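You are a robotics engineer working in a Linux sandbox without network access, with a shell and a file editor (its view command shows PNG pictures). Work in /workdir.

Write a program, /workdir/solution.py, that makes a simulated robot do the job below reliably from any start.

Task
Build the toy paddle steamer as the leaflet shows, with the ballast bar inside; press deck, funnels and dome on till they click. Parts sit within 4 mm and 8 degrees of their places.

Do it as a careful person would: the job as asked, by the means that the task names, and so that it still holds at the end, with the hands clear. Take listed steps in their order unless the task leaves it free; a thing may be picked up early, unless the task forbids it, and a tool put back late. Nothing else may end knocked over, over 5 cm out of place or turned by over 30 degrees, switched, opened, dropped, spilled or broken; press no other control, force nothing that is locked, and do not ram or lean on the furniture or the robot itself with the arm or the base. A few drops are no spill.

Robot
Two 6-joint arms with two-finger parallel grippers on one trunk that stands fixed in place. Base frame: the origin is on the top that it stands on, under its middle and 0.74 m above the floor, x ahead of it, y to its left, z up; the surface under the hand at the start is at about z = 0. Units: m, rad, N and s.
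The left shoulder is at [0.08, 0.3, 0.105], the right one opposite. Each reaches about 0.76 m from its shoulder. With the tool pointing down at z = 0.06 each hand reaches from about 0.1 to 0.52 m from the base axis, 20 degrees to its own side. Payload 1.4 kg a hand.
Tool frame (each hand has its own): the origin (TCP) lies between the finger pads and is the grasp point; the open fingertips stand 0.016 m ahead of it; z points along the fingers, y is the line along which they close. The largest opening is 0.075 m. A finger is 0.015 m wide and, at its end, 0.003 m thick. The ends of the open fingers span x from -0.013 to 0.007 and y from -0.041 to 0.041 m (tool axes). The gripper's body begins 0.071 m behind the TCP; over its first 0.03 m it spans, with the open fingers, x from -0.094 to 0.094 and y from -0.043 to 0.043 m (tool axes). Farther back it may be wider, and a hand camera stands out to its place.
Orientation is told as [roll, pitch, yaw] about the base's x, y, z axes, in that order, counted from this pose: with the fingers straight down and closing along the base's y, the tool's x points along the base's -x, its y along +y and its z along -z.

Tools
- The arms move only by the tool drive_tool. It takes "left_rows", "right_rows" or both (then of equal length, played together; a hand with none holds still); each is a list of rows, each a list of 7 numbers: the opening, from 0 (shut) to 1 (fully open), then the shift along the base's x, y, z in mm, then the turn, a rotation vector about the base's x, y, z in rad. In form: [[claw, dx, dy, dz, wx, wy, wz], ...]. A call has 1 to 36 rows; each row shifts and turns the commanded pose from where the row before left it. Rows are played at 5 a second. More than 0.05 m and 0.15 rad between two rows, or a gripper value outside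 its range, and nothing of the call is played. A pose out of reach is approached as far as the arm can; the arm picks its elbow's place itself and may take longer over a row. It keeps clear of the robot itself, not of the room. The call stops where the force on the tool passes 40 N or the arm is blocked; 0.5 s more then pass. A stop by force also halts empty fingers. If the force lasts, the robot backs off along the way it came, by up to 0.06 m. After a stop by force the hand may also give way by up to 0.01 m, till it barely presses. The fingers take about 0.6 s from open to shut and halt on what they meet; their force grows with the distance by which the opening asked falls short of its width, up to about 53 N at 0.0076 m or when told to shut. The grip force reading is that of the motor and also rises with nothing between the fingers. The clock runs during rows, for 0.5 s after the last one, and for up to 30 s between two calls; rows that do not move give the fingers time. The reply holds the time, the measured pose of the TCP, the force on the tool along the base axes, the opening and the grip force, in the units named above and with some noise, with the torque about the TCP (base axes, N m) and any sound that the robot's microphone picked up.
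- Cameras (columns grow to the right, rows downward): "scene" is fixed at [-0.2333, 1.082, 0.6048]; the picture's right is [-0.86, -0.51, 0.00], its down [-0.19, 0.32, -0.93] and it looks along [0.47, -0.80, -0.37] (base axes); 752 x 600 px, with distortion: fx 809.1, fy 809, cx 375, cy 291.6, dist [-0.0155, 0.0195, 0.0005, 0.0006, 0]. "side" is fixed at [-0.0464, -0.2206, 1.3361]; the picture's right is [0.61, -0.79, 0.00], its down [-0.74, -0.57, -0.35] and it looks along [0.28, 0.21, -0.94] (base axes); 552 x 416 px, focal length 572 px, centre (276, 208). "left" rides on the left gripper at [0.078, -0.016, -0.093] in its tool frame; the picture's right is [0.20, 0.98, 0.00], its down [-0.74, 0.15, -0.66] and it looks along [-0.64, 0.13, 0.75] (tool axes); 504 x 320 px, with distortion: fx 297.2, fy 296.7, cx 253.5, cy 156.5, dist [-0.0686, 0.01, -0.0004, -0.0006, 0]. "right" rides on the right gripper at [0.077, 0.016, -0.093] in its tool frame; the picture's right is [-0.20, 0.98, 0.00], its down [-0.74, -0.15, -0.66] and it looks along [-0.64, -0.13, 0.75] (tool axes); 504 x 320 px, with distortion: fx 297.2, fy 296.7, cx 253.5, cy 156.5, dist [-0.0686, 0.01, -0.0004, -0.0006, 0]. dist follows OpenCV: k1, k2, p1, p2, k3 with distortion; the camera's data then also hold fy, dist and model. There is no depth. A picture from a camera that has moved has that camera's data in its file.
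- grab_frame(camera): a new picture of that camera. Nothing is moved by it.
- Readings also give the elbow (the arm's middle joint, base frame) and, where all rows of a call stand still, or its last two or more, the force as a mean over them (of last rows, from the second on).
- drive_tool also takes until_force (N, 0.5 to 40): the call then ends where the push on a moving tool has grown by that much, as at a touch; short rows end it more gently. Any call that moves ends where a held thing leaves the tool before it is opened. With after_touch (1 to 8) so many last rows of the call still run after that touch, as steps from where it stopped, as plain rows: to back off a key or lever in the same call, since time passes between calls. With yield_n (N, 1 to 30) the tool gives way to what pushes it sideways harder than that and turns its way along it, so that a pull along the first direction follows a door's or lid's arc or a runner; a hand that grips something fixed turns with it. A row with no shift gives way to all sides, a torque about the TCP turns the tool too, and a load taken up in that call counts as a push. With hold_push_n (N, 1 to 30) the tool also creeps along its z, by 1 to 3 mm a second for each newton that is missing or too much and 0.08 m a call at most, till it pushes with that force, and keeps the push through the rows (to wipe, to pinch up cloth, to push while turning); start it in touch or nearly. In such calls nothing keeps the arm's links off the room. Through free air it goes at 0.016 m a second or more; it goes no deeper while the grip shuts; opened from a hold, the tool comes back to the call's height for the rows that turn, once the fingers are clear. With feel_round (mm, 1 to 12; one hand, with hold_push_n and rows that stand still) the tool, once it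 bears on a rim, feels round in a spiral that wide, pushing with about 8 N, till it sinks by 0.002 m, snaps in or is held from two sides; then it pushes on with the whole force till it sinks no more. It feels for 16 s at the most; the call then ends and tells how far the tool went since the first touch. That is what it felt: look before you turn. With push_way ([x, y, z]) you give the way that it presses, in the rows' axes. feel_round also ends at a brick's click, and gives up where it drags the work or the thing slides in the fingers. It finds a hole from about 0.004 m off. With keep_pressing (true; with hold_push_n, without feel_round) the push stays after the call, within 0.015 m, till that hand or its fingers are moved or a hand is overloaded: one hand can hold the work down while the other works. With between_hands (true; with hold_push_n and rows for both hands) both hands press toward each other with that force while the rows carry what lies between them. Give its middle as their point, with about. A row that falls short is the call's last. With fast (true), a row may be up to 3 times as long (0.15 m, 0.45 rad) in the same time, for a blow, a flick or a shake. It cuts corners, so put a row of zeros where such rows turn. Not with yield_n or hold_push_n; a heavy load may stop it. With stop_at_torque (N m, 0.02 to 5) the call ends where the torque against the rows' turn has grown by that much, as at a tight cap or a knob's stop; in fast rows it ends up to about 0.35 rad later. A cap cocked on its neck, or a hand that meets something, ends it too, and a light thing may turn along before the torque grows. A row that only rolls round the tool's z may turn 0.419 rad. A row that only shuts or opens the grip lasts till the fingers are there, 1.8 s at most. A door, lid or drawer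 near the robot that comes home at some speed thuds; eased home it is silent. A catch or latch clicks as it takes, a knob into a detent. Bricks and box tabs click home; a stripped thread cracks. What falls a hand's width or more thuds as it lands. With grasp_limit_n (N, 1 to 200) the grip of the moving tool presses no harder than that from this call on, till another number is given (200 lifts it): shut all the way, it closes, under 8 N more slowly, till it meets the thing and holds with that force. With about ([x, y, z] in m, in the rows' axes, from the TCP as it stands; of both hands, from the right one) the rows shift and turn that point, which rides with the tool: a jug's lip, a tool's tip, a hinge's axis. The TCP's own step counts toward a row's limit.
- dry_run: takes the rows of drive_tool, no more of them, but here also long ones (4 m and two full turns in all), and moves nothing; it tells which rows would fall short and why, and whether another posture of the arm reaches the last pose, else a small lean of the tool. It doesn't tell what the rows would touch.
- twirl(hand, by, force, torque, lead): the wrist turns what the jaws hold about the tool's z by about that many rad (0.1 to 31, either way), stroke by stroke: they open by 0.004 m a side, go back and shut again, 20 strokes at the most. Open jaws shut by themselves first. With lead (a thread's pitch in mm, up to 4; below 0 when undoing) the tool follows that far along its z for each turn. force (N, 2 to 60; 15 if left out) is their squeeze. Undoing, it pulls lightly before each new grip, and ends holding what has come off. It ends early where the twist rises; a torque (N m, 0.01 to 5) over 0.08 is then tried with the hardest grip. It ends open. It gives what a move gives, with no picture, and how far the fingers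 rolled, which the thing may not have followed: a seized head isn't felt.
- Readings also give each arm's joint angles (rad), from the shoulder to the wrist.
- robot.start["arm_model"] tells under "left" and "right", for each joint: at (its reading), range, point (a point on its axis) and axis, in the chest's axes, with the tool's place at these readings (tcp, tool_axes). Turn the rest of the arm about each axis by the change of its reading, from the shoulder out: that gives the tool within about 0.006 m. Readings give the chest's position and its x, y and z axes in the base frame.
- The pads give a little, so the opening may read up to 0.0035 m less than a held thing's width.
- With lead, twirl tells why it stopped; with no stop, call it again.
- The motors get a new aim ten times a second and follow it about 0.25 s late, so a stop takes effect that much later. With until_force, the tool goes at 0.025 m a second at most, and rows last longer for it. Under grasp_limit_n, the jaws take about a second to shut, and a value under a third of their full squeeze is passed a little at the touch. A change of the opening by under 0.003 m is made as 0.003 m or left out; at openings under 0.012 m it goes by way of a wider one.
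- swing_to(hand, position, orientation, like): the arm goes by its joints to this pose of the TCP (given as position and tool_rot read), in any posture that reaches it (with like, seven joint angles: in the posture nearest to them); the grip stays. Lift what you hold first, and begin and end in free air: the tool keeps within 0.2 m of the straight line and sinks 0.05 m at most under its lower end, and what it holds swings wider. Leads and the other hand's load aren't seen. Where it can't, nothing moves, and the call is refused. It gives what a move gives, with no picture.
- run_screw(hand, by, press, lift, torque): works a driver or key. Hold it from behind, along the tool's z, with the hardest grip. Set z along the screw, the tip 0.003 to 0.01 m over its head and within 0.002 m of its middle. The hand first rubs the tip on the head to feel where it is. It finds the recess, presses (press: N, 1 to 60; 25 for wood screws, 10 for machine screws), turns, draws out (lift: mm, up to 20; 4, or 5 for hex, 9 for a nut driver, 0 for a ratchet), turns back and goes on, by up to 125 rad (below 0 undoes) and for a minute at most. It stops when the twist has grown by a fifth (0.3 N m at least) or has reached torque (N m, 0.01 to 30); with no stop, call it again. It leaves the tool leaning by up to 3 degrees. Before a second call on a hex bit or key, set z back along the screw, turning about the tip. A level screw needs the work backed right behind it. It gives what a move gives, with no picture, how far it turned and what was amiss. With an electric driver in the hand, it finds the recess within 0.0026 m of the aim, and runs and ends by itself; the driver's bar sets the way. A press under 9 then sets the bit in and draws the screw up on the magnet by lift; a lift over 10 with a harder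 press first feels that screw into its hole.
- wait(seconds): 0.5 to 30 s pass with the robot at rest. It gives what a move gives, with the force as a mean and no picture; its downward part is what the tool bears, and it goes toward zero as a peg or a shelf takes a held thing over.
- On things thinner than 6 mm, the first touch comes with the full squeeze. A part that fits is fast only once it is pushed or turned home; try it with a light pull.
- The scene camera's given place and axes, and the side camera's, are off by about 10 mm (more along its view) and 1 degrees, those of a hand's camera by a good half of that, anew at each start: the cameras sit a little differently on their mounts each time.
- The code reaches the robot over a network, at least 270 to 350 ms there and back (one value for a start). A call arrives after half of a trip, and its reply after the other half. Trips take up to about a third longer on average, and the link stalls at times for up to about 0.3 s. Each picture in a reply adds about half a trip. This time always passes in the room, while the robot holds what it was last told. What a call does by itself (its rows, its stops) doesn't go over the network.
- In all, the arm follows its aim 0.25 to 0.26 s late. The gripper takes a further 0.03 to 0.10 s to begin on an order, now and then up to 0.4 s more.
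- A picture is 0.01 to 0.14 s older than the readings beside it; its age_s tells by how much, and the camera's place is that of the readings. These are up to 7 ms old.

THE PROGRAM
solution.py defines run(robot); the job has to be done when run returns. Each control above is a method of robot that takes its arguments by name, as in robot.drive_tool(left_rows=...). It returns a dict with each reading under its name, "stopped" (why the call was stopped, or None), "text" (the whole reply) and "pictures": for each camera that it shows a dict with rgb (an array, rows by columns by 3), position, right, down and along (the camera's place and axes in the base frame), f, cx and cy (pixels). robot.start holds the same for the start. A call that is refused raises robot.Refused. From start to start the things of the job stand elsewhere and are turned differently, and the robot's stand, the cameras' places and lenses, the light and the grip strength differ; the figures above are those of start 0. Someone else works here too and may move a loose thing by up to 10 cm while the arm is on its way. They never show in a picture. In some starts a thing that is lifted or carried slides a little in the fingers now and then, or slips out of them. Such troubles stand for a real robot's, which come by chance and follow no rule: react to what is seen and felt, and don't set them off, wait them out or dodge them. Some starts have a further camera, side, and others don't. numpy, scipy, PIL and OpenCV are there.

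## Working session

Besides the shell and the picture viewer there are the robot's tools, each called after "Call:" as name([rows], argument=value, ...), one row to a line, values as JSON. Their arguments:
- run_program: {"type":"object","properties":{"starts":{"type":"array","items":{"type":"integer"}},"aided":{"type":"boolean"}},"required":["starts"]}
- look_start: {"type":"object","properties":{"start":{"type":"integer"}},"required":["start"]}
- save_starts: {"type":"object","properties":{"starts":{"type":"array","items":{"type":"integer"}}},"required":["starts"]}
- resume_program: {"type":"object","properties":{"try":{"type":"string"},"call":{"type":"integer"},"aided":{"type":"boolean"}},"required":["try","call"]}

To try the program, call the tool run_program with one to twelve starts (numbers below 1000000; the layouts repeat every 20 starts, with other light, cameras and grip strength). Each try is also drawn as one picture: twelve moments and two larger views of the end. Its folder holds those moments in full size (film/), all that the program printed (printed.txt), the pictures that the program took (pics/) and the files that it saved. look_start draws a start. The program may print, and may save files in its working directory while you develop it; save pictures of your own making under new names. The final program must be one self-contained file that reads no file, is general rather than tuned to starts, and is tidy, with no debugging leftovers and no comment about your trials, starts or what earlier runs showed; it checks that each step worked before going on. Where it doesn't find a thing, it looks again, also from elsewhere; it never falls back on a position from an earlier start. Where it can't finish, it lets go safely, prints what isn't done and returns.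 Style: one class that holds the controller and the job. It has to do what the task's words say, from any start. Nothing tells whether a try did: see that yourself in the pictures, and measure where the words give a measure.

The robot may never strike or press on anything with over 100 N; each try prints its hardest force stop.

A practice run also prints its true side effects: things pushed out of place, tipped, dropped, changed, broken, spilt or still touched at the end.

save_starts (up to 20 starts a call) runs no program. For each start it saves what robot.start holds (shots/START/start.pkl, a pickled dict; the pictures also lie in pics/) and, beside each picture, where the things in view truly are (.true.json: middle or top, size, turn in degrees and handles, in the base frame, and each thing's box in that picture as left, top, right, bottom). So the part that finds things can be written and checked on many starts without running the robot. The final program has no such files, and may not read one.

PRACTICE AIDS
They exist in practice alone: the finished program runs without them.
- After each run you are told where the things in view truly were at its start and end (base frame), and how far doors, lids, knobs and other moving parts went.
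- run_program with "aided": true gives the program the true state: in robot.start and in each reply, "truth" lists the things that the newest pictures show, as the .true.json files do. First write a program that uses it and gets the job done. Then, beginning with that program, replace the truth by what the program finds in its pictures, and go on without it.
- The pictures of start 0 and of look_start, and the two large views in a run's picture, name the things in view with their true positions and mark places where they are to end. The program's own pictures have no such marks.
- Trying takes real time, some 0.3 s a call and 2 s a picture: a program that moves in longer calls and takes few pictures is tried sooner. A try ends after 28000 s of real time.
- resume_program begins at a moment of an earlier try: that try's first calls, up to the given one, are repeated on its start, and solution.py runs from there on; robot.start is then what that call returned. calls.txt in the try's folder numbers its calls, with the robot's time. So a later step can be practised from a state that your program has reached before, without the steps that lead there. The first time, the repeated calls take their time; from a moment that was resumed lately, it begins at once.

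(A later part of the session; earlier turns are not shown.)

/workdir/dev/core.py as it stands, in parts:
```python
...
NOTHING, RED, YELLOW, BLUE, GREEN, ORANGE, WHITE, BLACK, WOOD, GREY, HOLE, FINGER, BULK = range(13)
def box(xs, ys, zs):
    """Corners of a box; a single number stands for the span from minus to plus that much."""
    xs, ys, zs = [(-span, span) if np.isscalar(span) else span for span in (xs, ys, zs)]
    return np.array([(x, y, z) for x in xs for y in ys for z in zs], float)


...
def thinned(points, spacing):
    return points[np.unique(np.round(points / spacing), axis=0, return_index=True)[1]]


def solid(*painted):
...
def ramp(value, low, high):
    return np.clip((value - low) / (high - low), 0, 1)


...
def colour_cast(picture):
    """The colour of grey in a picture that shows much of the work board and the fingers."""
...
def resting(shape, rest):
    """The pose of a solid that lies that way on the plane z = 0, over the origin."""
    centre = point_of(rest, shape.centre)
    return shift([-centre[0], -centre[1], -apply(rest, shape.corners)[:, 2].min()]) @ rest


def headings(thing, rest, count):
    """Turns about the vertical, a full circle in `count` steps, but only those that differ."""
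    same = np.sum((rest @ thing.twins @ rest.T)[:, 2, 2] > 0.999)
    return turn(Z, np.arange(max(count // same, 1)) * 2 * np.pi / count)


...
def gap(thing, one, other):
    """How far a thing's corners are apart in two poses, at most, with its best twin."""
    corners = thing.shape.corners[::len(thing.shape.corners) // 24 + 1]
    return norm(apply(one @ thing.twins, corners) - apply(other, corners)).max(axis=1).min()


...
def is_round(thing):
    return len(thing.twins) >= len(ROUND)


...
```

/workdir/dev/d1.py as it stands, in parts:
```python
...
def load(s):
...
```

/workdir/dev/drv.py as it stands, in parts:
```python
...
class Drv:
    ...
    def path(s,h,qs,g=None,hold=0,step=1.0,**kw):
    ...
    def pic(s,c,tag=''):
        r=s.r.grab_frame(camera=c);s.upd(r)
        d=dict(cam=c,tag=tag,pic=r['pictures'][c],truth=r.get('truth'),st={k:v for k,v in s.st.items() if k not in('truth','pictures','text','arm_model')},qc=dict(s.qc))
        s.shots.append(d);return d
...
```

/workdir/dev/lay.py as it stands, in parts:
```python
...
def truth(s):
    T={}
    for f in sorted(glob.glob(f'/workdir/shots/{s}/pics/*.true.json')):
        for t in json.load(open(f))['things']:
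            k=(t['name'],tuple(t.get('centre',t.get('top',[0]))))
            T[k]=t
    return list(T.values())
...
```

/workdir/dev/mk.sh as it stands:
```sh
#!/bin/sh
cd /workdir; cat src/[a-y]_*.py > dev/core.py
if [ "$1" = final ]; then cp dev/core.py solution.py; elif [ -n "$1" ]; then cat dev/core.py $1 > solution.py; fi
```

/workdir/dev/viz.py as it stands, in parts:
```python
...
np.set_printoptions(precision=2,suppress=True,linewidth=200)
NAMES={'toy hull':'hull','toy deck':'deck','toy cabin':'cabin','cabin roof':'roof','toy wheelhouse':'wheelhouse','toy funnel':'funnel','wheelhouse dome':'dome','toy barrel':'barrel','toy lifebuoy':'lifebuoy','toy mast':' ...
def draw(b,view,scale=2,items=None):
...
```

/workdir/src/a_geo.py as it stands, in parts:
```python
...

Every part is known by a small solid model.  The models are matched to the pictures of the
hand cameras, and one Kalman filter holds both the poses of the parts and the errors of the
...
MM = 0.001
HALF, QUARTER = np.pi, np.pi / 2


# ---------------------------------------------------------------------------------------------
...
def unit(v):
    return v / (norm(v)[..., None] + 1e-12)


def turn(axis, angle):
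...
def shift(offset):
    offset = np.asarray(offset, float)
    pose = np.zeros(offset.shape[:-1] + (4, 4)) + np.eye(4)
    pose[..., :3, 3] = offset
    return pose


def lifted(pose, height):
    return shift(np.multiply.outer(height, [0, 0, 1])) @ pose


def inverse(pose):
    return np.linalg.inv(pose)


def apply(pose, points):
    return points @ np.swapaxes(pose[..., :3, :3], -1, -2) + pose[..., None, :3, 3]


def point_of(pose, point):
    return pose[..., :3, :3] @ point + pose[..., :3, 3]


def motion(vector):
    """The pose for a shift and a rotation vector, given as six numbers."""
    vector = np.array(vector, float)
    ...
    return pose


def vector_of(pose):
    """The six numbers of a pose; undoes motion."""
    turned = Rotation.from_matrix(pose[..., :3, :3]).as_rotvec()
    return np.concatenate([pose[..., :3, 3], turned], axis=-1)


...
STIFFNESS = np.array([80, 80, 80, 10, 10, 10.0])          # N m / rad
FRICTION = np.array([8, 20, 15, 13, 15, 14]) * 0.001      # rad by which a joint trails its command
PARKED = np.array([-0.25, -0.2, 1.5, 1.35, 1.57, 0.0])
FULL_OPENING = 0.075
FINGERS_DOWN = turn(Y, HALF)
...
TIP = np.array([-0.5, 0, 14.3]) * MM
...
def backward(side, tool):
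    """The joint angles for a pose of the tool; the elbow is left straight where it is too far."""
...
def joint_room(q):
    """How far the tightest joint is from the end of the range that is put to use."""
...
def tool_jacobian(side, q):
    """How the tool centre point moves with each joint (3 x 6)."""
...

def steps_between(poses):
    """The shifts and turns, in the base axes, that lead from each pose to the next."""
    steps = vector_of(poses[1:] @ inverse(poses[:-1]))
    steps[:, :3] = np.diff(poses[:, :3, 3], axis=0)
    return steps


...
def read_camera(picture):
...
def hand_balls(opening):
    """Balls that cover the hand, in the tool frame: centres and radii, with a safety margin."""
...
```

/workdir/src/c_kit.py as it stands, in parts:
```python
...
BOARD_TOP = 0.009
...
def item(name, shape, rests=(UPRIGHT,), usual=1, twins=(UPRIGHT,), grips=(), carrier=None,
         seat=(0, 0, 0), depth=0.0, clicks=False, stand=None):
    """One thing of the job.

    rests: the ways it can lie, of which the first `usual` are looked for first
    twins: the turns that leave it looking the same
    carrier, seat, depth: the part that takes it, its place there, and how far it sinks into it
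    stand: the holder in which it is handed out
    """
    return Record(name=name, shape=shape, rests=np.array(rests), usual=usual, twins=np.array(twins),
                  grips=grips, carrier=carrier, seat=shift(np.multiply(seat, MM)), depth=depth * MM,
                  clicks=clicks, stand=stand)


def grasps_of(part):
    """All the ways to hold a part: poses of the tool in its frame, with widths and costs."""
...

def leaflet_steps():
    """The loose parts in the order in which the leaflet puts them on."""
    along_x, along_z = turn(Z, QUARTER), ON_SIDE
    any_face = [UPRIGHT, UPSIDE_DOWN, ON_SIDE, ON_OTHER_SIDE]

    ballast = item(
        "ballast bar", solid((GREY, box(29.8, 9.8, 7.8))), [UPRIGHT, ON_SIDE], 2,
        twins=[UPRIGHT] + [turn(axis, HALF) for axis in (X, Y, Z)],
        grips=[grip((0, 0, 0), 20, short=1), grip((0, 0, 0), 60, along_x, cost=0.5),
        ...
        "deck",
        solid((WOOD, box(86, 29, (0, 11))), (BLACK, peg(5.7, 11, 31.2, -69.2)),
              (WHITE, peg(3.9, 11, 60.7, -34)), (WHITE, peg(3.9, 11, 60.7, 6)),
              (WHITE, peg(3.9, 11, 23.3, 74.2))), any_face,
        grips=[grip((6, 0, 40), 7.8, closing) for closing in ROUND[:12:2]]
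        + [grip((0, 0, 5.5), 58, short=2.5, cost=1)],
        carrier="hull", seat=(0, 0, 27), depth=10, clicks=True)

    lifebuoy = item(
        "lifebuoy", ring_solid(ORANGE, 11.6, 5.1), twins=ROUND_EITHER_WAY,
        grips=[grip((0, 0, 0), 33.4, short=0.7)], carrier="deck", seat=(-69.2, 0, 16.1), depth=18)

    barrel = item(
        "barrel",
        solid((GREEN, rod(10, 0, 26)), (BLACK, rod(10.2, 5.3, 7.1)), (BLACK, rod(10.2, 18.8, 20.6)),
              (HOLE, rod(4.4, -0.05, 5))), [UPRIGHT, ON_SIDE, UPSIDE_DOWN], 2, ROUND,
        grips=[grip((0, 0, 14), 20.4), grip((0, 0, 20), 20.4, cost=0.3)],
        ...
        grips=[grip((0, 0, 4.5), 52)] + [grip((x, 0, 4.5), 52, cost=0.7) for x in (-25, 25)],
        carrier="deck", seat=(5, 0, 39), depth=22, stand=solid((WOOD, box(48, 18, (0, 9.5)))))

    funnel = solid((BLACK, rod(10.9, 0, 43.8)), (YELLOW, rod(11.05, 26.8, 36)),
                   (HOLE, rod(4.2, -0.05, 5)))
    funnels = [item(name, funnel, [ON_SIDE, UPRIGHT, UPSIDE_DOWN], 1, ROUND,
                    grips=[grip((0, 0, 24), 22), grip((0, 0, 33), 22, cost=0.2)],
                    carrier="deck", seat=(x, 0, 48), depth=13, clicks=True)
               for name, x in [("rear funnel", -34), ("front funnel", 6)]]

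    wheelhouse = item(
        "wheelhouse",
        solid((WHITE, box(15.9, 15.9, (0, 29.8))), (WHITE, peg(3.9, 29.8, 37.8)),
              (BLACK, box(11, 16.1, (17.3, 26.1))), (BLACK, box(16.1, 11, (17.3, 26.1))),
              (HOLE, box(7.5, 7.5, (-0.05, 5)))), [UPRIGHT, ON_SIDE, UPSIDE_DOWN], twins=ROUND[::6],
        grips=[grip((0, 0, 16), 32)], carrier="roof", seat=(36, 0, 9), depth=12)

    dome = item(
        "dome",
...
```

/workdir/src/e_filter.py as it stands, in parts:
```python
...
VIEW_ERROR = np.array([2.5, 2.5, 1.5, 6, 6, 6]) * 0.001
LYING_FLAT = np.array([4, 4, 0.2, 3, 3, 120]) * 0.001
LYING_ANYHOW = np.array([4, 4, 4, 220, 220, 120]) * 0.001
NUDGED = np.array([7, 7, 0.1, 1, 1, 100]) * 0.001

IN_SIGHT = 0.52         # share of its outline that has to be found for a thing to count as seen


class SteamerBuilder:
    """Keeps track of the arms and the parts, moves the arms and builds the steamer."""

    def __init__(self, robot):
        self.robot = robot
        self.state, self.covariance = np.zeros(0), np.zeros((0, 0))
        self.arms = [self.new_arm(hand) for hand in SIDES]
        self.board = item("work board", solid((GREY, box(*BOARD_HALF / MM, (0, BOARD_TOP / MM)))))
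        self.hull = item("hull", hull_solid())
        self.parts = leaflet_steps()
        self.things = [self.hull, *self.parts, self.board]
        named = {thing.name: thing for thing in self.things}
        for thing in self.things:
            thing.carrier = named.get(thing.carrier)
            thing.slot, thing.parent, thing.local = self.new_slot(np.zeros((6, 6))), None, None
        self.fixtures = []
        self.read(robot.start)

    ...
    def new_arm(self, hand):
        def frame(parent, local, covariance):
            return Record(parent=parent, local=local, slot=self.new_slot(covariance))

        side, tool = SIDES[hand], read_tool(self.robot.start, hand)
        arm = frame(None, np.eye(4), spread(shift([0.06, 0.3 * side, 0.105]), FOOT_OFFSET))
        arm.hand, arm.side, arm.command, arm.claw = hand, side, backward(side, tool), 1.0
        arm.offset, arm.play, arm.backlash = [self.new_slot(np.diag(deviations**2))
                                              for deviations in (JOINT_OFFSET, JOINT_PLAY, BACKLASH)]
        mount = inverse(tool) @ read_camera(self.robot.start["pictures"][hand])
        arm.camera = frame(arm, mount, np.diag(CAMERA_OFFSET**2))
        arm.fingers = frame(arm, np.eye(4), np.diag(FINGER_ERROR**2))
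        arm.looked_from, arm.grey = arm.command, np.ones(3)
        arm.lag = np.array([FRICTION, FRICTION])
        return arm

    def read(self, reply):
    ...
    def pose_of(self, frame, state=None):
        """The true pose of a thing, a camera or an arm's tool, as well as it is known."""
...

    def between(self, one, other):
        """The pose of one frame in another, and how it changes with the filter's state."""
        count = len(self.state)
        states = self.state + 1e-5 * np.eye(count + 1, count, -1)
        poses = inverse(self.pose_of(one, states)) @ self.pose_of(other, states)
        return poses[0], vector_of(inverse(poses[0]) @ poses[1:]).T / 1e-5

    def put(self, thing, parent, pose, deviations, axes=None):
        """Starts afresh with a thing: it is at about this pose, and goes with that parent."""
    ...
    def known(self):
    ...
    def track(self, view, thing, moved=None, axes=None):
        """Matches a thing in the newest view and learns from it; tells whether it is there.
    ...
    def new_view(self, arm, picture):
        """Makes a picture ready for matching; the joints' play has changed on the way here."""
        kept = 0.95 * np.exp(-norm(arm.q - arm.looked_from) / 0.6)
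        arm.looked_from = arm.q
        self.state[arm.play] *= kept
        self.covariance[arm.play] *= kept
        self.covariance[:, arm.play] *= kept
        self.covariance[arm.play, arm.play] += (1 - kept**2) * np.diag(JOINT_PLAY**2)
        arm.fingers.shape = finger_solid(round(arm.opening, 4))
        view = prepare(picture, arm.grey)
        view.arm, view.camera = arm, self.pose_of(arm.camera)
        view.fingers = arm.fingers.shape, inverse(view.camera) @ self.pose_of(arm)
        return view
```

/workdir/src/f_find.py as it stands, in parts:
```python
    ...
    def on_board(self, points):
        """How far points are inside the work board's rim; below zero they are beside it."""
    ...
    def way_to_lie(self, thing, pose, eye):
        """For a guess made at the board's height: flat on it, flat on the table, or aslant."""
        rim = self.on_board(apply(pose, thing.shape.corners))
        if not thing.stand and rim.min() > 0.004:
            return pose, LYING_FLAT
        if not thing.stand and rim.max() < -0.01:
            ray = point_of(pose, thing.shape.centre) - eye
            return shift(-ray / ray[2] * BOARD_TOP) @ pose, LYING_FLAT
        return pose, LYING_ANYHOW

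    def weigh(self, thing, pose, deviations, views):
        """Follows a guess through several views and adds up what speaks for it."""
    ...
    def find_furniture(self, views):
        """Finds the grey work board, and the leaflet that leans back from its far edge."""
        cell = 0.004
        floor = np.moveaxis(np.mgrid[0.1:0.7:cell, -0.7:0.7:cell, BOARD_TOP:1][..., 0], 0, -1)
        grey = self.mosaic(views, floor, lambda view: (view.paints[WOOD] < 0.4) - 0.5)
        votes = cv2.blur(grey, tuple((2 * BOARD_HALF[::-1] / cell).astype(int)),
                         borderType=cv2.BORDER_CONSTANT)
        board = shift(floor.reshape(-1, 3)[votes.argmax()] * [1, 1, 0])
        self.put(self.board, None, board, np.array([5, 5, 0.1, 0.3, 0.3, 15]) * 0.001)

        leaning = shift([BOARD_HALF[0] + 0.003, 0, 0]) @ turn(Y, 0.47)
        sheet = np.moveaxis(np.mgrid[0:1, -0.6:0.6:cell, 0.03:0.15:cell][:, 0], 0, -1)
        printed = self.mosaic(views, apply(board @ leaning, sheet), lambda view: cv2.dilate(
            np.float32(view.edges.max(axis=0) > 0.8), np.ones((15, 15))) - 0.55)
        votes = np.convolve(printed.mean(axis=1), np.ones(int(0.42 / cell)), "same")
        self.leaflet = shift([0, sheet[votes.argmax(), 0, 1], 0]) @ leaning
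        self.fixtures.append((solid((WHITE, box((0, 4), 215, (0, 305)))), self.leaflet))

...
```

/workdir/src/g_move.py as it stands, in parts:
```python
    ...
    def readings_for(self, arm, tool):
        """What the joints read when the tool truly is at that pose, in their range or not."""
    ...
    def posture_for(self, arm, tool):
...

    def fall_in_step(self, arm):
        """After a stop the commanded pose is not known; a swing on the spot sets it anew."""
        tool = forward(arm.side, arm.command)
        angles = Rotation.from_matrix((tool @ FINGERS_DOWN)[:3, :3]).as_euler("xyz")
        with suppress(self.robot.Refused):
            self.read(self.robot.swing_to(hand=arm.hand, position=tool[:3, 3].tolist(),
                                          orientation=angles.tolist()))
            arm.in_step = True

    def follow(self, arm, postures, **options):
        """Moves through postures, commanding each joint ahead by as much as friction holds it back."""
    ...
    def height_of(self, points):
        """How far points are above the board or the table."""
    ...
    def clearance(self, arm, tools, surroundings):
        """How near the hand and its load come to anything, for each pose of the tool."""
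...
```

```bash
cd /workdir; cat >> src/f_find.py <<'E'
    def fence_off(self):
        """Marks what else the hands keep out of: the robot's feet, and the table beyond the kit."""
        points = np.vstack([apply(self.pose_of(thing), thing.shape.corners) for thing in self.known()])
        right, left = points[:, 1].min() / MM - 65, points[:, 1].max() / MM + 65
        self.keep_out = solid((BLACK, box((0, 650), (left, left + 100), (0, 110))),
                              (BLACK, box((0, 650), (right - 100, right), (0, 110))),
                              (BLACK, box(45, 45, (0, 400))),
                              *[(BLACK, box((15, 110), (y - 45, y + 45), (0, 160))) for y in (-300, 300)])
        self.keep_out = thinned(self.keep_out.points, 0.008)

    # -----------------------------------------------------------------------------------------
    # Looking
    # -----------------------------------------------------------------------------------------

    def centre_of(self, thing):
        return point_of(self.pose_of(thing), thing.shape.centre)

    def aboard(self, thing):
        return thing is self.hull or (thing.local is not None and thing.parent is thing.carrier is not None)

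    def look(self, arm, skip=None):
        """Takes a picture with a hand's camera and matches the load, the boat and what lies near."""
        picture = self.robot.grab_frame(camera=arm.hand)["pictures"][arm.hand]
        arm.q = backward(arm.side, read_camera(picture) @ inverse(arm.camera.local))
        view, tool = self.new_view(arm, picture), self.pose_of(arm)
        for thing in self.things:
            thing.seen = None
        if arm.load:
            self.put(arm.load, arm, tool @ arm.hold, IN_HAND, tool)
            arm.load.seen = self.track(view, arm.load, SLID, tool)
            if gap(arm.load, arm.hold, self.relative(arm, arm.load)) > 0.003:
                arm.hold = self.relative(arm, arm.load)
        for thing in self.known():
            near = norm(self.centre_of(thing) - tool[:3, 3]) < 0.13 + thing.shape.radius
            loose = thing.parent is None and thing is not self.board
            if thing is not skip and (self.aboard(thing) or loose and near):
                thing.seen = self.track(view, thing, NUDGED if loose else None)
        return view

    def survey(self):
        """Looks over the whole table with both hand cameras."""
        views = []
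        for arm in self.arms:
            self.set_opening(arm, 0.002)
            for q in LOOKOUTS:
                self.travel(arm, q)
                views.append(self.look(arm))
            self.travel(arm, PARKED)
        return views

    def viewpoint(self, thing, arms, earlier):
        """The arm and posture for a clear view of a thing, from another side than earlier views."""
        target, radius = self.centre_of(thing), thing.shape.radius
        surroundings = self.surroundings()
        outward, lean, roll = np.mgrid[-0.4:1:0.2, -0.3:0.4:0.3, -1.9:2:0.38].reshape(3, -1)
        options = []
        for arm in arms:
            heading = np.arctan2(target[1] - 0.3 * arm.side, target[0] - 0.06)
            aim = point_of(arm.camera.local, (0.16 + radius) * unit(np.array([0, -0.15, 1])))
            tools = (shift(target) @ turn(Z, heading) @ turn(Y, -outward) @ turn(X, lean)
                     @ turn(Z, roll) @ FINGERS_DOWN @ shift(-aim))
            q = self.readings_for(arm, tools)
            sight = unit(point_of(tools, arm.camera.local[:3, 3]) - target)
            line = target + sight[:, None] * (radius + np.linspace(0.012, 0.15, 15))[:, None]
            cost = (3 * np.abs(np.arcsin(sight[:, 2]) - 0.9) + 0.15 * norm(q - arm.q)
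                    + 100 * np.maximum(0.05 - joint_room(q), 0)
                    + 20 * ramp(self.clearance(arm, tools, surroundings), 0.025, 0.005)
                    + 2 * ramp(surroundings.query(line, eps=0.1)[0].min(axis=1), 0.012, 0.002))
            for view in earlier:
                cost += 4 * ramp(sight @ unit(view.camera[:3, 3] - target), 0.6, 1)
            options.append((cost.min(), arm, self.posture_for(arm, tools[cost.argmin()])))
        return min(options, key=lambda option: option[0])[1:]

    def view_from_sides(self, thing, arms, count=2, skip=None):
        """Looks at a thing from several sides, with the hand that is best placed for it."""
        views = []
        for _ in range(count):
            arm, q = self.viewpoint(thing, arms, views)
            self.travel(arm, q)
            if arm.claw < 1:
                self.set_opening(arm, FULL_OPENING)
            views.append(self.look(arm, skip))
            arms = [arm]
        return views

    def examine(self, part, pose):
        """Has a close look at where a part seems to be; tells whether it is there."""
        self.put(part, None, pose, LYING_ANYHOW)
        centre = self.centre_of(part)
        views = self.view_from_sides(part, self.arms, skip=part)
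        results = self.recognise(part, views, part.rests, lambda places: norm((places - centre)[:, :2]) < 0.03)
        results.append(self.weigh(part, pose, LYING_ANYHOW, views))
        best = max(results, key=lambda result: result.evidence * (1.1 if result.deviations is LYING_FLAT else 1))
        self.put(part, None, best.pose, best.deviations)
        if best.share > IN_SIGHT and self.track(views[-1], part):
            return True
        part.local = None
        return False

    def locate(self, part):
        """Makes sure of where a part lies; searches the table if it is not where it was."""
        if part.local is not None and self.examine(part, self.pose_of(part)):
            return
        guessed = self.recognise(part, self.survey(), part.rests, self.within_reach)
        if not any(self.examine(part, guess.pose) for guess in guessed[:4]):
            raise RuntimeError(f"the {part.name} is nowhere to be seen")

    def get_bearings(self):
        """Finds the hull, which both arms take their bearings from, and then all other things."""
        for arm in self.arms:
            self.track(self.new_view(arm, self.robot.start["pictures"][arm.hand]), arm.fingers)
        for arm in self.arms:
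            arm.claw = 0.002 / FULL_OPENING
            self.follow(arm, [PARKED])
        views = []
        for arm in self.arms:
            self.follow(arm, [LOOKOUTS[2]])
            arm.grey = colour_cast(self.robot.grab_frame(camera=arm.hand)["pictures"][arm.hand])
            for q in LOOKOUTS[[2, 1]]:
                self.follow(arm, [q])
                views.append(self.look(arm))
                views[-1].error = FIRST_VIEW_ERROR
            self.follow(arm, [PARKED])
        pose = self.recognise(self.hull, views, self.hull.rests, self.within_reach)[0].pose
        pose = shift([*pose[:2, 3], BOARD_TOP]) @ turn(Z, np.arctan2(pose[1, 0], pose[0, 0]))
        self.put(self.hull, None, pose, LYING_FLAT * [5, 5, 0.5, 0.1, 0.1, 1])
        for arm in self.arms:
            for q in LOOKOUTS[[2, 1]]:
                self.travel(arm, q)
                self.look(arm)
            self.view_from_sides(self.hull, [arm])
        views = self.survey()
        self.find_furniture(views)
        for part in sorted(self.parts, key=lambda part: part.shape.pieces[0].paint):
            for guess in self.recognise(part, views, part.rests[:part.usual], self.within_reach)[:1]:
                self.put(part, None, guess.pose, guess.deviations)
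        self.fence_off()

E
cat > src/h_plan.py <<'E'
    # -----------------------------------------------------------------------------------------
    # Choosing the hand, the grasp and, if need be, a stop on the way
    # -----------------------------------------------------------------------------------------

    def awkwardness(self, arm, tools, widths, rise, surroundings):
        """A cost for poses of the tool that it also has to rise from; infinite where it can't."""
        cost = np.full(tools.shape[:-2], np.inf)
        able = tools[..., 2, 2] < -0.15
        room = np.minimum(*[joint_room(self.readings_for(arm, lifted(tools[able], height)))
                            for height in (0, rise)])
        able[able] = room > 0.03
        cost[able] = ramp(room[room > 0.03], 0.25, 0.03)**2 * 1.5
        sight = tools[..., 2, :3] @ arm.camera.local[:3, 2]
        cost += 1.5 * (1 + tools[..., 2, 2]) + 2 * ramp(sight, -0.7, 0.1)
        for width in np.unique(widths):
            some = able & (widths == width)
            centres, radii = hand_balls(min(width + JAW_PLAY, FULL_OPENING))
            placed = apply(tools[some], centres)
            floor = (self.height_of(placed) - radii).min(axis=-1)
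            fine = np.where(floor > 0, 3 * ramp(floor, 0.002, 0), np.inf)
            if surroundings:
                near = surroundings.query(placed[floor > 0], eps=0.05, distance_upper_bound=0.08)[0]
                fine[floor > 0] += np.interp((near - radii).min(axis=-1) / MM, [-3, 0, 3, 8], [30, 4, 1, 0],
                                             left=np.inf)
            cost[some] += fine
        return cost

    def grasp_costs(self, part, pose, rise, surroundings=None):
        """The cost of holding a part at a pose, for each arm, twin and grasp."""
        tools = (pose @ part.twins)[:, None] @ part.grasps.tools
        return np.array([self.awkwardness(arm, tools, part.grasps.widths, rise, surroundings)
                         for arm in self.arms]) + part.grasps.costs / 2

    def stops_for(self, part, surroundings):
        """Poses in which a part can be put down, at the freest spots of the board."""
        spots = apply(self.pose_of(self.board),
                      np.mgrid[-0.14:0.15:0.01, -0.35:0.36:0.01, BOARD_TOP:1].reshape(3, -1).T)
        room = np.minimum(surroundings.query(spots + [0, 0, 0.015])[0], self.on_board(spots) + 0.03)
        lying = np.vstack([headings(part, rest, 12) @ resting(part.shape, rest) for rest in part.rests])
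        points, stops = thinned(part.shape.points, 0.008), []
        for _ in range(5):
            spot = spots[room.argmax()]
            room[norm(spots - spot) < 0.1] = -1
            placed = apply(shift(spot) @ lying, points)
            free = surroundings.query(placed, distance_upper_bound=0.02)[0].min(axis=1) > 0.01
            stops += list(shift(spot) @ lying[free])
        return stops

    def plan(self, part):
        """The arm and grasp with which to take a part, and its next stop; None for its seat."""
        part.grasps = part.grasps or grasps_of(part)
        surroundings = self.surroundings(part)
        taking = self.grasp_costs(part, self.pose_of(part), 0.02, surroundings)
        seating = self.grasp_costs(part, self.seat_of(part), part.depth + 0.005, surroundings).min(axis=1)
        stop, onward = None, seating
        if (taking.min(axis=1) + seating).min() > STOP_COST:
            stops = self.stops_for(part, surroundings)
            costs = np.array([self.grasp_costs(part, pose, 0.02).min(axis=1) for pose in stops] + [seating])
            fees, checked = np.r_[np.full(len(stops), STOP_COST), 0][:, None, None], {len(stops)}
            while True:
                ahead = seating[None]
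                for _ in range(3):
                    ahead = costs + fees + (fees > 0) * (costs + ahead.min(axis=0)).min(axis=(1, 2), keepdims=True)
                best = (taking.min(axis=1) + ahead).min(axis=(1, 2)).argmin()
                if best in checked:
                    break
                checked.add(best)
                costs[best] = self.grasp_costs(part, stops[best], 0.02, surroundings).min(axis=1)
            stop, onward = (stops + [None])[best], ahead[best]
        total = taking + onward[:, None]
        if np.isinf(total.min()):
            raise RuntimeError(f"no hand can get at the {part.name}")
        arm, twin, grasp = np.unravel_index(total.argmin(), total.shape)
        return Record(arm=self.arms[arm], tool=part.twins[twin] @ part.grasps.tools[grasp],
                      width=part.grasps.widths[grasp], stop=stop, cost=total.min())

E
cat > src/i_job.py <<'E'
    # -----------------------------------------------------------------------------------------
    # The job
    # -----------------------------------------------------------------------------------------

    def seat_of(self, part):
        return self.pose_of(part.carrier) @ part.seat

    def off_seat(self, part):
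        """How far a part is from its place: a shift in the seat's axes, and an angle."""
        poses = inverse(self.seat_of(part)) @ self.pose_of(part) @ part.twins
        offset = point_of(poses[0], part.shape.centre) - part.shape.centre
        if is_round(part):
            return offset, np.arccos(min(poses[:, 2, 2].max(), 1))
        return offset, norm(vector_of(poses)[:, 3:]).min()

    def pick_up(self, part, plan):
        arm = plan.arm
        clear = backed_off(part, plan.tool)
        self.travel(arm, self.posture_for(arm, self.pose_of(part) @ clear))
        self.set_opening(arm, plan.width + 3 * JAW_PLAY)
        self.look(arm)
        if not part.seen:
            raise RuntimeError(f"the {part.name} is not where it was")
        self.set_opening(arm, plan.width + JAW_PLAY)
        self.glide(arm, self.pose_of(part) @ clear)
        tool = self.pose_of(part) @ plan.tool
        self.line_up(arm, tool, tool[:3, 2], 0.0008)
        self.look(arm)
        if part.seen is False:
            raise RuntimeError(f"the {part.name} is not between the fingers")
        tool = self.pose_of(part) @ plan.tool
        if norm(tool[:3, 3] - self.pose_of(arm)[:3, 3]) > 0.001:
            self.line_up(arm, tool, tool[:3, 2], 0.0008)
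        missed = vector_of(inverse(tool) @ self.pose_of(arm))
        self.set_opening(arm, 0)
        if not -0.005 < arm.opening - plan.width < 0.002:
            raise RuntimeError(f"the fingers did not close on the {part.name}")
        arm.load, arm.hold = part, inverse(plan.tool @ motion(missed * [1, 0, 1, 0, 1, 0]))
        self.put(part, arm, self.pose_of(arm) @ arm.hold, IN_HAND, tool)
        self.glide(arm, lifted(self.pose_of(arm), 0.025), stride=0.003)

    def carry(self, arm, goal, depth):
        """Brings the load over its goal; gives the tool's pose at the goal."""
        part = arm.load
        tools = goal() @ part.twins @ inverse(arm.hold)
        costs = self.awkwardness(arm, tools, np.full(len(tools), round(arm.opening, 3)), depth + 0.005,
                                 self.surroundings(part))
        twin = part.twins[costs.argmin()]
        self.travel(arm, self.posture_for(arm, lifted(tools[costs.argmin()], depth + 0.015)))
        for count in range(4):
            self.look(arm)
            tool = goal() @ twin @ inverse(self.relative(arm, part))
            corners = part.shape.corners
            miss = apply(goal() @ twin, corners) - apply(self.pose_of(part), corners)
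            if count and norm(miss[:, :2]).max() < 0.0007:
                break
            self.line_up(arm, lifted(tool, depth + 0.003), DOWN)
        return tool

    def lower(self, arm, tool, depth):
        self.glide(arm, lifted(tool, max(depth - 0.005, 0)), stride=0.0008, rest=2)
        self.glide(arm, lifted(tool, -0.003), stride=0.002, rest=2)

    def press(self, arm, force):
        start = arm.command
        for push in np.arange(10, force + 1, 5):
            lead = tool_jacobian(arm.side, arm.q).T @ (push * DOWN) / STIFFNESS
            self.drive(arm, [start + lead], pace=0.1)
        self.drive(arm, [start], pace=0.2)

    def let_go(self, arm):
        part, pose = arm.load, self.pose_of(arm.load)
        clear = pose @ backed_off(part, inverse(self.relative(arm, part)))
        self.drive(arm, [arm.q], pace=0.1)
        arm.load = None
        self.put(part, None, pose, LYING_ANYHOW)
        self.set_opening(arm, arm.opening + JAW_PLAY)
        self.glide(arm, clear, stride=0.004)

    def inspect(self, part, arm):
        self.put(part, part.carrier, self.pose_of(part), RELEASED)
        self.look(arm)
        self.view_from_sides(part, [arm], 1)
        offset, angle = self.off_seat(part)
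        return norm(offset) < 0.003 and angle < 0.1

    def mount(self, part):
        for _ in range(3):
            self.locate(part)
            plan = self.plan(part)
            arm = plan.arm
            self.pick_up(part, plan)
            if plan.stop is None:
                self.lower(arm, self.carry(arm, lambda: self.seat_of(part), part.depth), part.depth)
                if part.clicks:
                    self.press(arm, 30)
                self.let_go(arm)
                return self.inspect(part, arm)
            self.lower(arm, self.carry(arm, lambda: plan.stop, 0), 0)
            self.let_go(arm)

    def build(self):
        self.get_bearings()
        for part in self.parts:
            self.mount(part)


def run(robot):
    SteamerBuilder(robot).build()
E
python3 - <<'E'
p='src/e_filter.py';s=open(p).read()
s=s.replace('''
IN_SIGHT =''','''FIRST_VIEW_ERROR = np.array([12, 12, 15, 60, 60, 10]) * 0.001
IN_HAND = np.array([0.8, 0.3, 0.8, 12, 25, 12]) * 0.001
SLID = np.array([4, 0.1, 4, 20, 200, 20]) * 0.001
RELEASED = np.array([1.5, 1.5, 2, 40, 40, 40]) * 0.001

GRIP_FORCE = 30         # N
JAW_PLAY = 0.01         # by how much the open fingers are wider than the part
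STOP_COST = 4.0         # what the planner charges for putting a part down on the way
IN_SIGHT =''')
s=s.replace("        self.fixtures = []\n","        self.fixtures, self.keep_out = [], np.zeros((1, 3))\n")
s=s.replace("        arm.lag = np.array([FRICTION, FRICTION])\n","        arm.lag, arm.in_step, arm.load = np.array([FRICTION, FRICTION]), True, None\n")
s=s.replace("view.arm, view.camera = arm, self.pose_of(arm.camera)\n","view.arm, view.camera = arm, self.pose_of(arm.camera)\n        view.error = VIEW_ERROR * max(view.camera[2, 3], 0.15) / 0.25\n")
s=s.replace('''    def between(self''','''    def relative(self, one, other, state=None):
        return inverse(self.pose_of(one, state)) @ self.pose_of(other, state)

    def between(self''')
s=s.replace("poses = inverse(self.pose_of(one, states)) @ self.pose_of(other, states)","poses = self.relative(one, other, states)")
open(p,'w').write(s)
p='src/a_geo.py';s=open(p).read()
s=s.replace("FULL_OPENING =","""LOOKOUTS = np.array([[-0.13, -0.13, 1.63, 1.48, 2.2, -1.85], [0.92, -0.34, 1.89, 1.43, 2.42, -1.81],
                     [0.14, -0.42, 1.94, 1.15, 0.84, 1.73], [-0.39, -0.37, 1.84, 1.3, 0.93, 1.95],
                     [-0.66, -0.09, 1.57, 1.39, 0.93, 1.77]])
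FULL_OPENING =""")
s=s.replace("HALF, QUARTER = np.pi, np.pi / 2\n","HALF, QUARTER = np.pi, np.pi / 2\nDOWN = np.array([0, 0, -1.0])\n")
open(p,'w').write(s)
p='src/c_kit.py';s=open(p).read()
s=s.replace("clicks=clicks, stand=stand)","clicks=clicks, stand=stand, grasps=None)")
s=s.replace('''def leaflet_steps():''','''def backed_off(part, tool):
    """A grasp drawn back along the fingers till their tips are well clear of the part."""
    return tool @ shift([0, 0, apply(inverse(tool), part.shape.corners)[:, 2].min() - TIP[2] - 0.015])


def leaflet_steps():''')
open(p,'w').write(s)
E
cat > dev/rec.py <<'E'
"""dev only: logging + snapshots"""
import pickle,time,traceback,numpy as np,functools,os
np.set_printoptions(precision=1,suppress=True,linewidth=200)
class Rob:
    def __init__(s,r,log): s.r=r;s.start=r.start;s.Refused=r.Refused;s.n=0;s.log=log;s.truth={};s.calls=[];s.t=0;s.upd(r.start)
    def upd(s,r):
        f=[t for t in r.get('truth') or [] if t['name']=='toy funnel']
        for t in r.get('truth') or []: s.truth[t['name']]=[t]
        if f:s.truth['toy funnel']=f
    def __getattr__(s,name):
        def call(**kw):
            s.n+=1;r=getattr(s.r,name)(**kw);s.upd(r);s.t=r.get('t',s.t);s.last=r
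            s.calls.append((s.n,name,kw,{k:v for k,v in r.items() if k not in('pictures','text')}))
            if name!='grab_frame':
                s.st=r
                ex=[l for l in r['text'].split('\n') if not l.startswith(('left','right','chest','t:','truth'))]
                if ex or r.get('stopped'):s.log('   !!',s.n,r.get('stopped'),ex)
            return r
        return call
def snap(b):
    nm=lambda f:None if f is None else getattr(f,'name',None) or f.hand
    return dict(state=b.state.copy(),cov=b.covariance.astype(np.float64),things={t.name:dict(parent=nm(t.parent),**{k:v for k,v in vars(t).items() if k in('local','seen','home','clicked','misses','tries')},nostand=t.stand is None) for t in b.things},
      arms=[{k:(nm(v) if k=='load' else np.copy(v) if isinstance(v,np.ndarray) else v) for k,v in vars(a).items() if k not in('camera','fingers','parent')} for a in b.arms],
      fixtures=[([(p.paint,p.corners*1000) for p in s.pieces],T) for s,T in b.fixtures],leaflet=getattr(b,'leaflet',None))
def restore(b,S,G):
    by={t.name:t for t in b.things};by.update({a.hand:a for a in b.arms});by[None]=None
    b.state=S['state'].copy();b.covariance=S['cov'].astype(float)
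    for t in b.things:
        d=dict(S['things'][t.name]);d['parent']=by[d['parent']]
        if d.pop('nostand'):t.stand=None
        vars(t).update(d)
    for a,d in zip(b.arms,S['arms']):vars(a).update({k:np.copy(v) if isinstance(v,np.ndarray) else v for k,v in d.items()});a.load=by[d['load']]
    if len(b.fixtures)!=len(S['fixtures']):b.fixtures=[(G['solid'](*p),T) for p,T in S['fixtures']]
    b.leaflet=S['leaflet']
    if b.board.local is not None and len(b.keep_out)<2:b.fence_off()
TN={'hull':'toy hull','deck':'toy deck','cabin':'toy cabin','roof':'cabin roof','wheelhouse':'toy wheelhouse','rear funnel':'toy funnel','front funnel':'toy funnel','dome':'wheelhouse dome','barrel':'toy barrel','lifebuoy':'toy lifebuoy','mast':'toy mast'}
def instrument(G,robot):
    f=open('log.txt','w');t0=time.time()
    def log(*a): print(*a,file=f,flush=True)
    R=Rob(robot,log);B=G['SteamerBuilder'];depth=[0];os.makedirs('snap',exist_ok=True)
    inv,vec,norm=G['inverse'],G['vector_of'],G['norm']
    def nm(x):
        if isinstance(x,(int,float)):return '%.4g'%x
        return getattr(x,'name',None) or getattr(x,'hand',None) or ''
    def tru(b,t):
        c=b.centre_of(t);L=R.truth.get(TN.get(t.name,t.name))
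        if not L:return ''
        x=min(L,key=lambda x:norm(c-x['centre']));return 'truth %s y%d t%d est-true %s'%(np.array(x['centre'])*1000,x['yaw'],x['tilt'],(c-x['centre'])*1000)
    def where(b,t):
        if t.local is None:return 'unknown'
        T=b.pose_of(t);return '%s y%.0f t%.0f %s'%(b.centre_of(t)*1000,np.degrees(np.arctan2(T[1,0],T[0,0])),np.degrees(np.arccos(np.clip(T[2,2],-1,1))),tru(b,t))
    def miss(b,arm,tool): return G['steps_between'](np.array([tool,b.pose_of(arm)]))[0]*1000
    def force(arm): return 'F%s w%.1f'%(np.array(R.st[arm.hand+'_force']),R.st[arm.hand+'_width']*1000)
    def after_look(b,r,arm,*a,**k):
        o=' '.join('%s%s:%.2f/%.0f/%d'%('' if t.seen else '!',t.name.split()[-1][:6],t.fit.share,t.fit.surprise,t.fit.length) for t in b.things if t.seen is not None)
        if arm.load:
            T=b.relative(arm,arm.load);c=arm.load.shape.centre
            o+=' | inhand %s %s'%((G['point_of'](T,c)-G['point_of'](b._hold,c))*1000,vec(T@inv(b._hold))[3:]*1000)
            if arm.load.carrier.local is not None:o+=' off %s %.0f'%(b.off_seat(arm.load)[0]*1000,b.off_seat(arm.load)[1]*1000)
        return o
    def after_plan(b,r,part,*a,**k):
        T=b.pose_of(part)@r.tool
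        return '%s cost %.2f w%.0f tilt %.0f stop %s'%(r.arm.hand,r.cost,r.width*1000,np.degrees(np.arccos(-T[2,2])),None if r.stop is None else (r.stop[:3,3]*1000,round(r.stop[2,2],1)))
    AFTER=dict(look=after_look,plan=after_plan,
      examine=lambda b,r,part,*a,**k:'%s %s'%(r,where(b,part)),
      recognise=lambda b,r,*a,**k:' '.join('%.2f:%.0f%s@%d,%d'%(x.share,x.evidence,'' if x.deviations is G['LYING_FLAT'] else 't',*x.pose[:2,3]*1000) for x in r[:4]),
      line_up=lambda b,r,arm,tool,*a,**k:'miss %s'%miss(b,arm,tool),
      glide=lambda b,r,arm,*T,**k:'miss %s %s'%(miss(b,arm,T[-1]),force(arm)),
      set_opening=lambda b,r,arm,*a,**k:force(arm)+' g%.0f'%R.st[arm.hand+'_grasp_force'],
      travel=lambda b,r,arm,q,*a,**k:'dq %s'%((arm.q-q)*1000).round(),
      inspect=lambda b,r,part,*a,**k:'%s off %s %.0f %s'%(r,b.off_seat(part)[0]*1000,b.off_seat(part)[1]*1000,where(b,part)) if part.local is not None else 'gone',
      drive=lambda b,r,arm,*a,**k:'%s %s'%(b.pose_of(arm)[:3,3]*1000,force(arm)))
    stack=[]
    def wrap(name):
        fn=getattr(B,name)
        @functools.wraps(fn)
        def w(b,*a,**k):
            head=' '.join([name]+[nm(x) for x in a if nm(x)]);c0=time.process_time()
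            quiet=name=='drive' and stack[-1:]!=['press'] or name=='glide' and stack[-1:]==['line_up']
            if name not in AFTER:log(' '*len(stack)+'>',head,'#%d t=%.0f'%(R.n,R.t))
            if name in('mount','plan','pick_up','carry','press','let_go'):pickle.dump(snap(b),open('snap/%s_%d.pkl'%(name,R.n),'wb'))
            if name=='look':S=snap(b);b._hold=getattr(a[0],'hold',None);S['skip']=nm(k.get('skip',a[1] if len(a)>1 else None))
            stack.append(name);n0=R.n
            try:r=fn(b,*a,**k)
            except Exception as e:
                if not getattr(e,'told',0):log(' '*len(stack)+'EXC',head,repr(e));e.told=1
                raise
            finally:stack.pop()
            if name=='look':
                S['hand']=a[0].hand;S['pic']=R.last['pictures'][a[0].hand];S['truth']=R.last.get('truth');pickle.dump(S,open('snap/look_%d.pkl'%R.n,'wb'))
            if name in AFTER and not quiet:log(' '*len(stack)+head,'#%d%s'%(R.n,'x%d'%(R.n-n0) if R.n-n0>1 else ''),AFTER[name](b,r,*a,**k),*['[%.0fs]'%(time.process_time()-c0)]*(time.process_time()-c0>2))
            return r
        setattr(B,name,w)
    for n in list(AFTER)+['mount','locate','pick_up','carry','lower','press','let_go','survey','get_bearings','recover','fall_in_step','press_home','set_down','insert','search','tip_over','final_check']:
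        if hasattr(B,n):wrap(n)
    b=B(R)
    def go(fn):
        try:fn(b)
        except Exception: log(traceback.format_exc());print(traceback.format_exc()[-500:])
        finally:
            pickle.dump(R.calls,open('calls.pkl','wb'));print('calls',R.n,'real',round(time.time()-t0),'cpu',round(time.process_time()),'sim',R.t)
    return b,go
E
cat > dev/tail.py <<'E'


def run(robot):
    import sys
    sys.path.insert(0, '/workdir/dev')
    import rec
    b, go = rec.instrument(globals(), robot)
    go(lambda b: b.build())
E
sh dev/mk.sh dev/tail.py; cd dev; export OMP_NUM_THREADS=1; cat > p1.py <<'E'
from d5 import *
E
python3 - <<'E'
import sys;sys.argv=['x']
from d5 import *
import d5
b,views=d5.run(21)
b.fence_off();print(len(b.keep_out))
for p in b.parts:
    t0=time.time();a,q=b.viewpoint(p,b.arms,[]);t1=time.time()
    r=b.plan(p);T=b.pose_of(p)@r.tool
    print(p.name,len(p.grasps.tools),r.arm.hand,round(r.cost,2),r.width,np.degrees(np.arccos(-T[2,2])).round(),None if r.stop is None else r.stop[:3,3],round(t1-t0,1),round(time.time()-t1,1))
    b.put(p,p.carrier,b.seat_of(p),RELEASED)
E
```

```text
  off [4.6  0.22 0.03] board [0.4  1.78] leaflet -0.024 [-0.025] 0.8
   mast  [0. 0. 1.] tilt 9/0 yaw 0/-90 [0.64:12t] 0.1
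14060
ballast bar 648 left 0.71 0.02 0.0 None 0.1 0.1
paddle wheel 432 left 0.89 0.052000000000000005 2.0 None 0.1 0.7
deck 747 left 0.18 0.0078 1.0 None 0.1 0.3
lifebuoy 216 left 6.74 0.0334 26.0 None 0.1 0.7
barrel 432 right 0.2 0.020399999999999998 10.0 None 0.1 0.6
cabin 820 left 0.16 0.046 1.0 None 0.1 0.1
roof 620 left 1.23 0.052000000000000005 20.0 None 0.1 0.1
rear funnel 432 left 4.13 0.022 33.0 None 0.1 1.8
front funnel 432 left 5.25 0.022 25.0 None 0.1 2.4
wheelhouse 216 right 1.25 0.032 20.0 None 0.1 0.1
dome 216 right 1.45 0.038 14.0 None 0.1 0.3
mast 216 right 0.17 0.0154 12.0 None 0.1 0.4
```

Call:
run_program(starts=[0,21], aided=true)

```text
start 0: the program ran to its end; ended at 447 s after 176 calls; force stops 0; side effects: none; picture: runs/009_start0/film.png
truly, at the start (base frame, m): ballast bar middle [0.252, 0.201, 0.017], turned -133.0 degrees; paddle wheel middle [0.27, 0.279, 0.036], turned -90.0 degrees; toy cabin middle [0.376, 0.301, 0.023], turned -105.0 degrees; cabin roof middle [0.465, -0.12, 0.03], turned -90.0 degrees; toy wheelhouse middle [0.195, -0.141, 0.024], turned 127.0 degrees; toy lifebuoy middle [0.218, -0.215, 0.014], turned -42.0 degrees; toy barrel middle [0.424, -0.235, 0.022], turned 51.0 degrees; toy mast middle [0.275, -0.11, 0.049], turned -90.0 degrees; toy deck middle [0.465, 0.315, 0.04], turned -90.0 degrees; toy funnel middle [0.456, 0.179, 0.02], turned 143.0 degrees; toy funnel middle [0.433, 0.114, 0.02], turned 11.0 degrees; wheelhouse dome middle [0.513, -0.241, 0.018], turned 46.0 degrees; grey work board middle [0.365, 0.08, 0.02], turned -90.0 degrees; toy hull middle [0.345, 0.081, 0.037], turned -90.0 degrees; paddle steamer leaflet middle [0.615, 0.093, 0.133], turned -90.0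 degrees; yellow t-shirt middle [0.324, 0.614, 0.032], its own corners (two of the hem, then the upper outer ends) [[0.235, 0.606, 0.002], [0.309, 0.619, 0.001], [0.368, 0.516, 0.001], [0.265, 0.69, 0.001]], the middle of its top edge [0.411, 0.591, 0.002], 22% lying open
truly, at the end (base frame, m): ballast bar middle [0.344, 0.09, 0.027], turned -90.0 degrees; paddle wheel middle [0.345, 0.21, 0.043], turned 90.0 degrees; toy cabin middle [0.376, 0.301, 0.023], turned -105.0 degrees; cabin roof middle [0.465, -0.12, 0.03], turned -90.0 degrees; toy wheelhouse middle [0.195, -0.141, 0.024], turned 127.0 degrees; toy lifebuoy middle [0.218, -0.215, 0.014], turned -42.0 degrees; toy barrel middle [0.424, -0.235, 0.022], turned 51.0 degrees; toy mast middle [0.274, -0.107, 0.049], turned -87.0 degrees; toy deck middle [0.345, 0.086, 0.069], turned -90.0 degrees; toy funnel middle [0.456, 0.182, 0.02], turned 97.0 degrees; toy funnel middle [0.433, 0.117, 0.02], turned 80.0 degrees; wheelhouse dome middle [0.513, -0.241, 0.018], turned 46.0 degrees; toy hull middle [0.345, 0.081, 0.037], turned -90.0 degrees; grey work board middle [0.365, 0.08, 0.02], turned -90.0 degrees
 1.0)
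    ~~~~~~~~~~~^^^^^^^^^^^^^^^^^^^^^^^^^^^^^^^^^^^^^^^^^^^^^^^^^^^^^^^^^^^^^^^^^^^^^^^^^^^^^^^^
  File "solution.py", line 1318, in follow
    self.drive(arm, commands, **options)
    ~~~~~~~~~~^^^^^^^^^^^^^^^^^^^^^^^^^^
  File "/workdir/dev/rec.py", line 84, in w
    try:r=fn(b,*a,**k)
          ~~^^^^^^^^^^
  File "solution.py", line 1298, in drive
    raise RuntimeError(f"the {arm.hand} arm stopped: {reply['stopped'] or 'out of reach'}")
RuntimeError: the left arm stopped: out of reach

calls 176 real 467 cpu 39 sim 446.6

start 21: the program ran to its end; ended at 522 s after 202 calls; force stops 0; side effects: none; picture: runs/009_start21/film.png
truly, at the start (base frame, m): ballast bar middle [0.411, 0.377, 0.017], turned 155.0 degrees; paddle wheel middle [0.22, 0.329, 0.036], turned -90.0 degrees; toy cabin middle [0.189, 0.443, 0.023], turned 118.0 degrees; cabin roof middle [0.415, -0.07, 0.03], turned -90.0 degrees; toy wheelhouse middle [0.284, -0.193, 0.028], turned 83.0 degrees; toy lifebuoy middle [0.152, -0.229, 0.01], turned 20.0 degrees; toy barrel middle [0.342, -0.203, 0.022], turned 156.0 degrees; toy mast middle [0.225, -0.06, 0.049], turned -90.0 degrees; toy deck middle [0.454, 0.451, 0.04], turned 175.0 degrees; toy funnel middle [0.397, 0.026, 0.02], turned 37.0 degrees; toy funnel middle [0.437, 0.145, 0.02], turned -95.0 degrees; wheelhouse dome middle [0.461, -0.237, 0.016], turned 97.0 degrees; grey work board middle [0.315, 0.13, 0.02], turned -90.0 degrees; toy hull middle [0.295, 0.131, 0.037], turned -90.0 degrees; paddle steamer leaflet middle [0.573, 0.107, 0.133], turned -90.0 degrees; yellow t-shirt middle [0.274, 0.664, 0.032], its own corners (two of the hem, then the upper outer ends) [[0.185, 0.656, 0.002], [0.259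, 0.669, 0.001], [0.318, 0.566, 0.001], [0.215, 0.74, 0.001]], the middle of its top edge [0.361, 0.641, 0.002], 22% lying open
truly, at the end (base frame, m): ballast bar middle [0.296, 0.144, 0.027], turned 90.0 degrees; paddle wheel middle [0.295, 0.261, 0.043], turned -90.0 degrees; toy cabin middle [0.189, 0.443, 0.023], turned 118.0 degrees; cabin roof middle [0.415, -0.07, 0.03], turned -90.0 degrees; toy wheelhouse middle [0.284, -0.193, 0.028], turned 83.0 degrees; toy lifebuoy middle [0.152, -0.229, 0.01], turned 20.0 degrees; toy barrel middle [0.342, -0.203, 0.022], turned 156.0 degrees; toy mast middle [0.225, -0.06, 0.049], turned -90.0 degrees; toy deck middle [0.296, 0.137, 0.073], turned -90.0 degrees; toy funnel middle [0.396, 0.029, 0.02], turned 111.0 degrees; toy funnel middle [0.44, 0.144, 0.02], turned -24.0 degrees; wheelhouse dome middle [0.461, -0.237, 0.016], turned 97.0 degrees; toy hull middle [0.295, 0.131, 0.037], turned -90.0 degrees; grey work board middle [0.315, 0.13, 0.02], turned -90.0 degrees
ne 1325, in glide
    self.follow(arm, postures, **options)
    ~~~~~~~~~~~^^^^^^^^^^^^^^^^^^^^^^^^^^
  File "solution.py", line 1318, in follow
    self.drive(arm, commands, **options)
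    ~~~~~~~~~~^^^^^^^^^^^^^^^^^^^^^^^^^^
  File "/workdir/dev/rec.py", line 84, in w
    try:r=fn(b,*a,**k)
          ~~^^^^^^^^^^
  File "solution.py", line 1298, in drive
    raise RuntimeError(f"the {arm.hand} arm stopped: {reply['stopped'] or 'out of reach'}")
RuntimeError: the left arm stopped: out of reach

calls 202 real 550 cpu 36 sim 521.7
```

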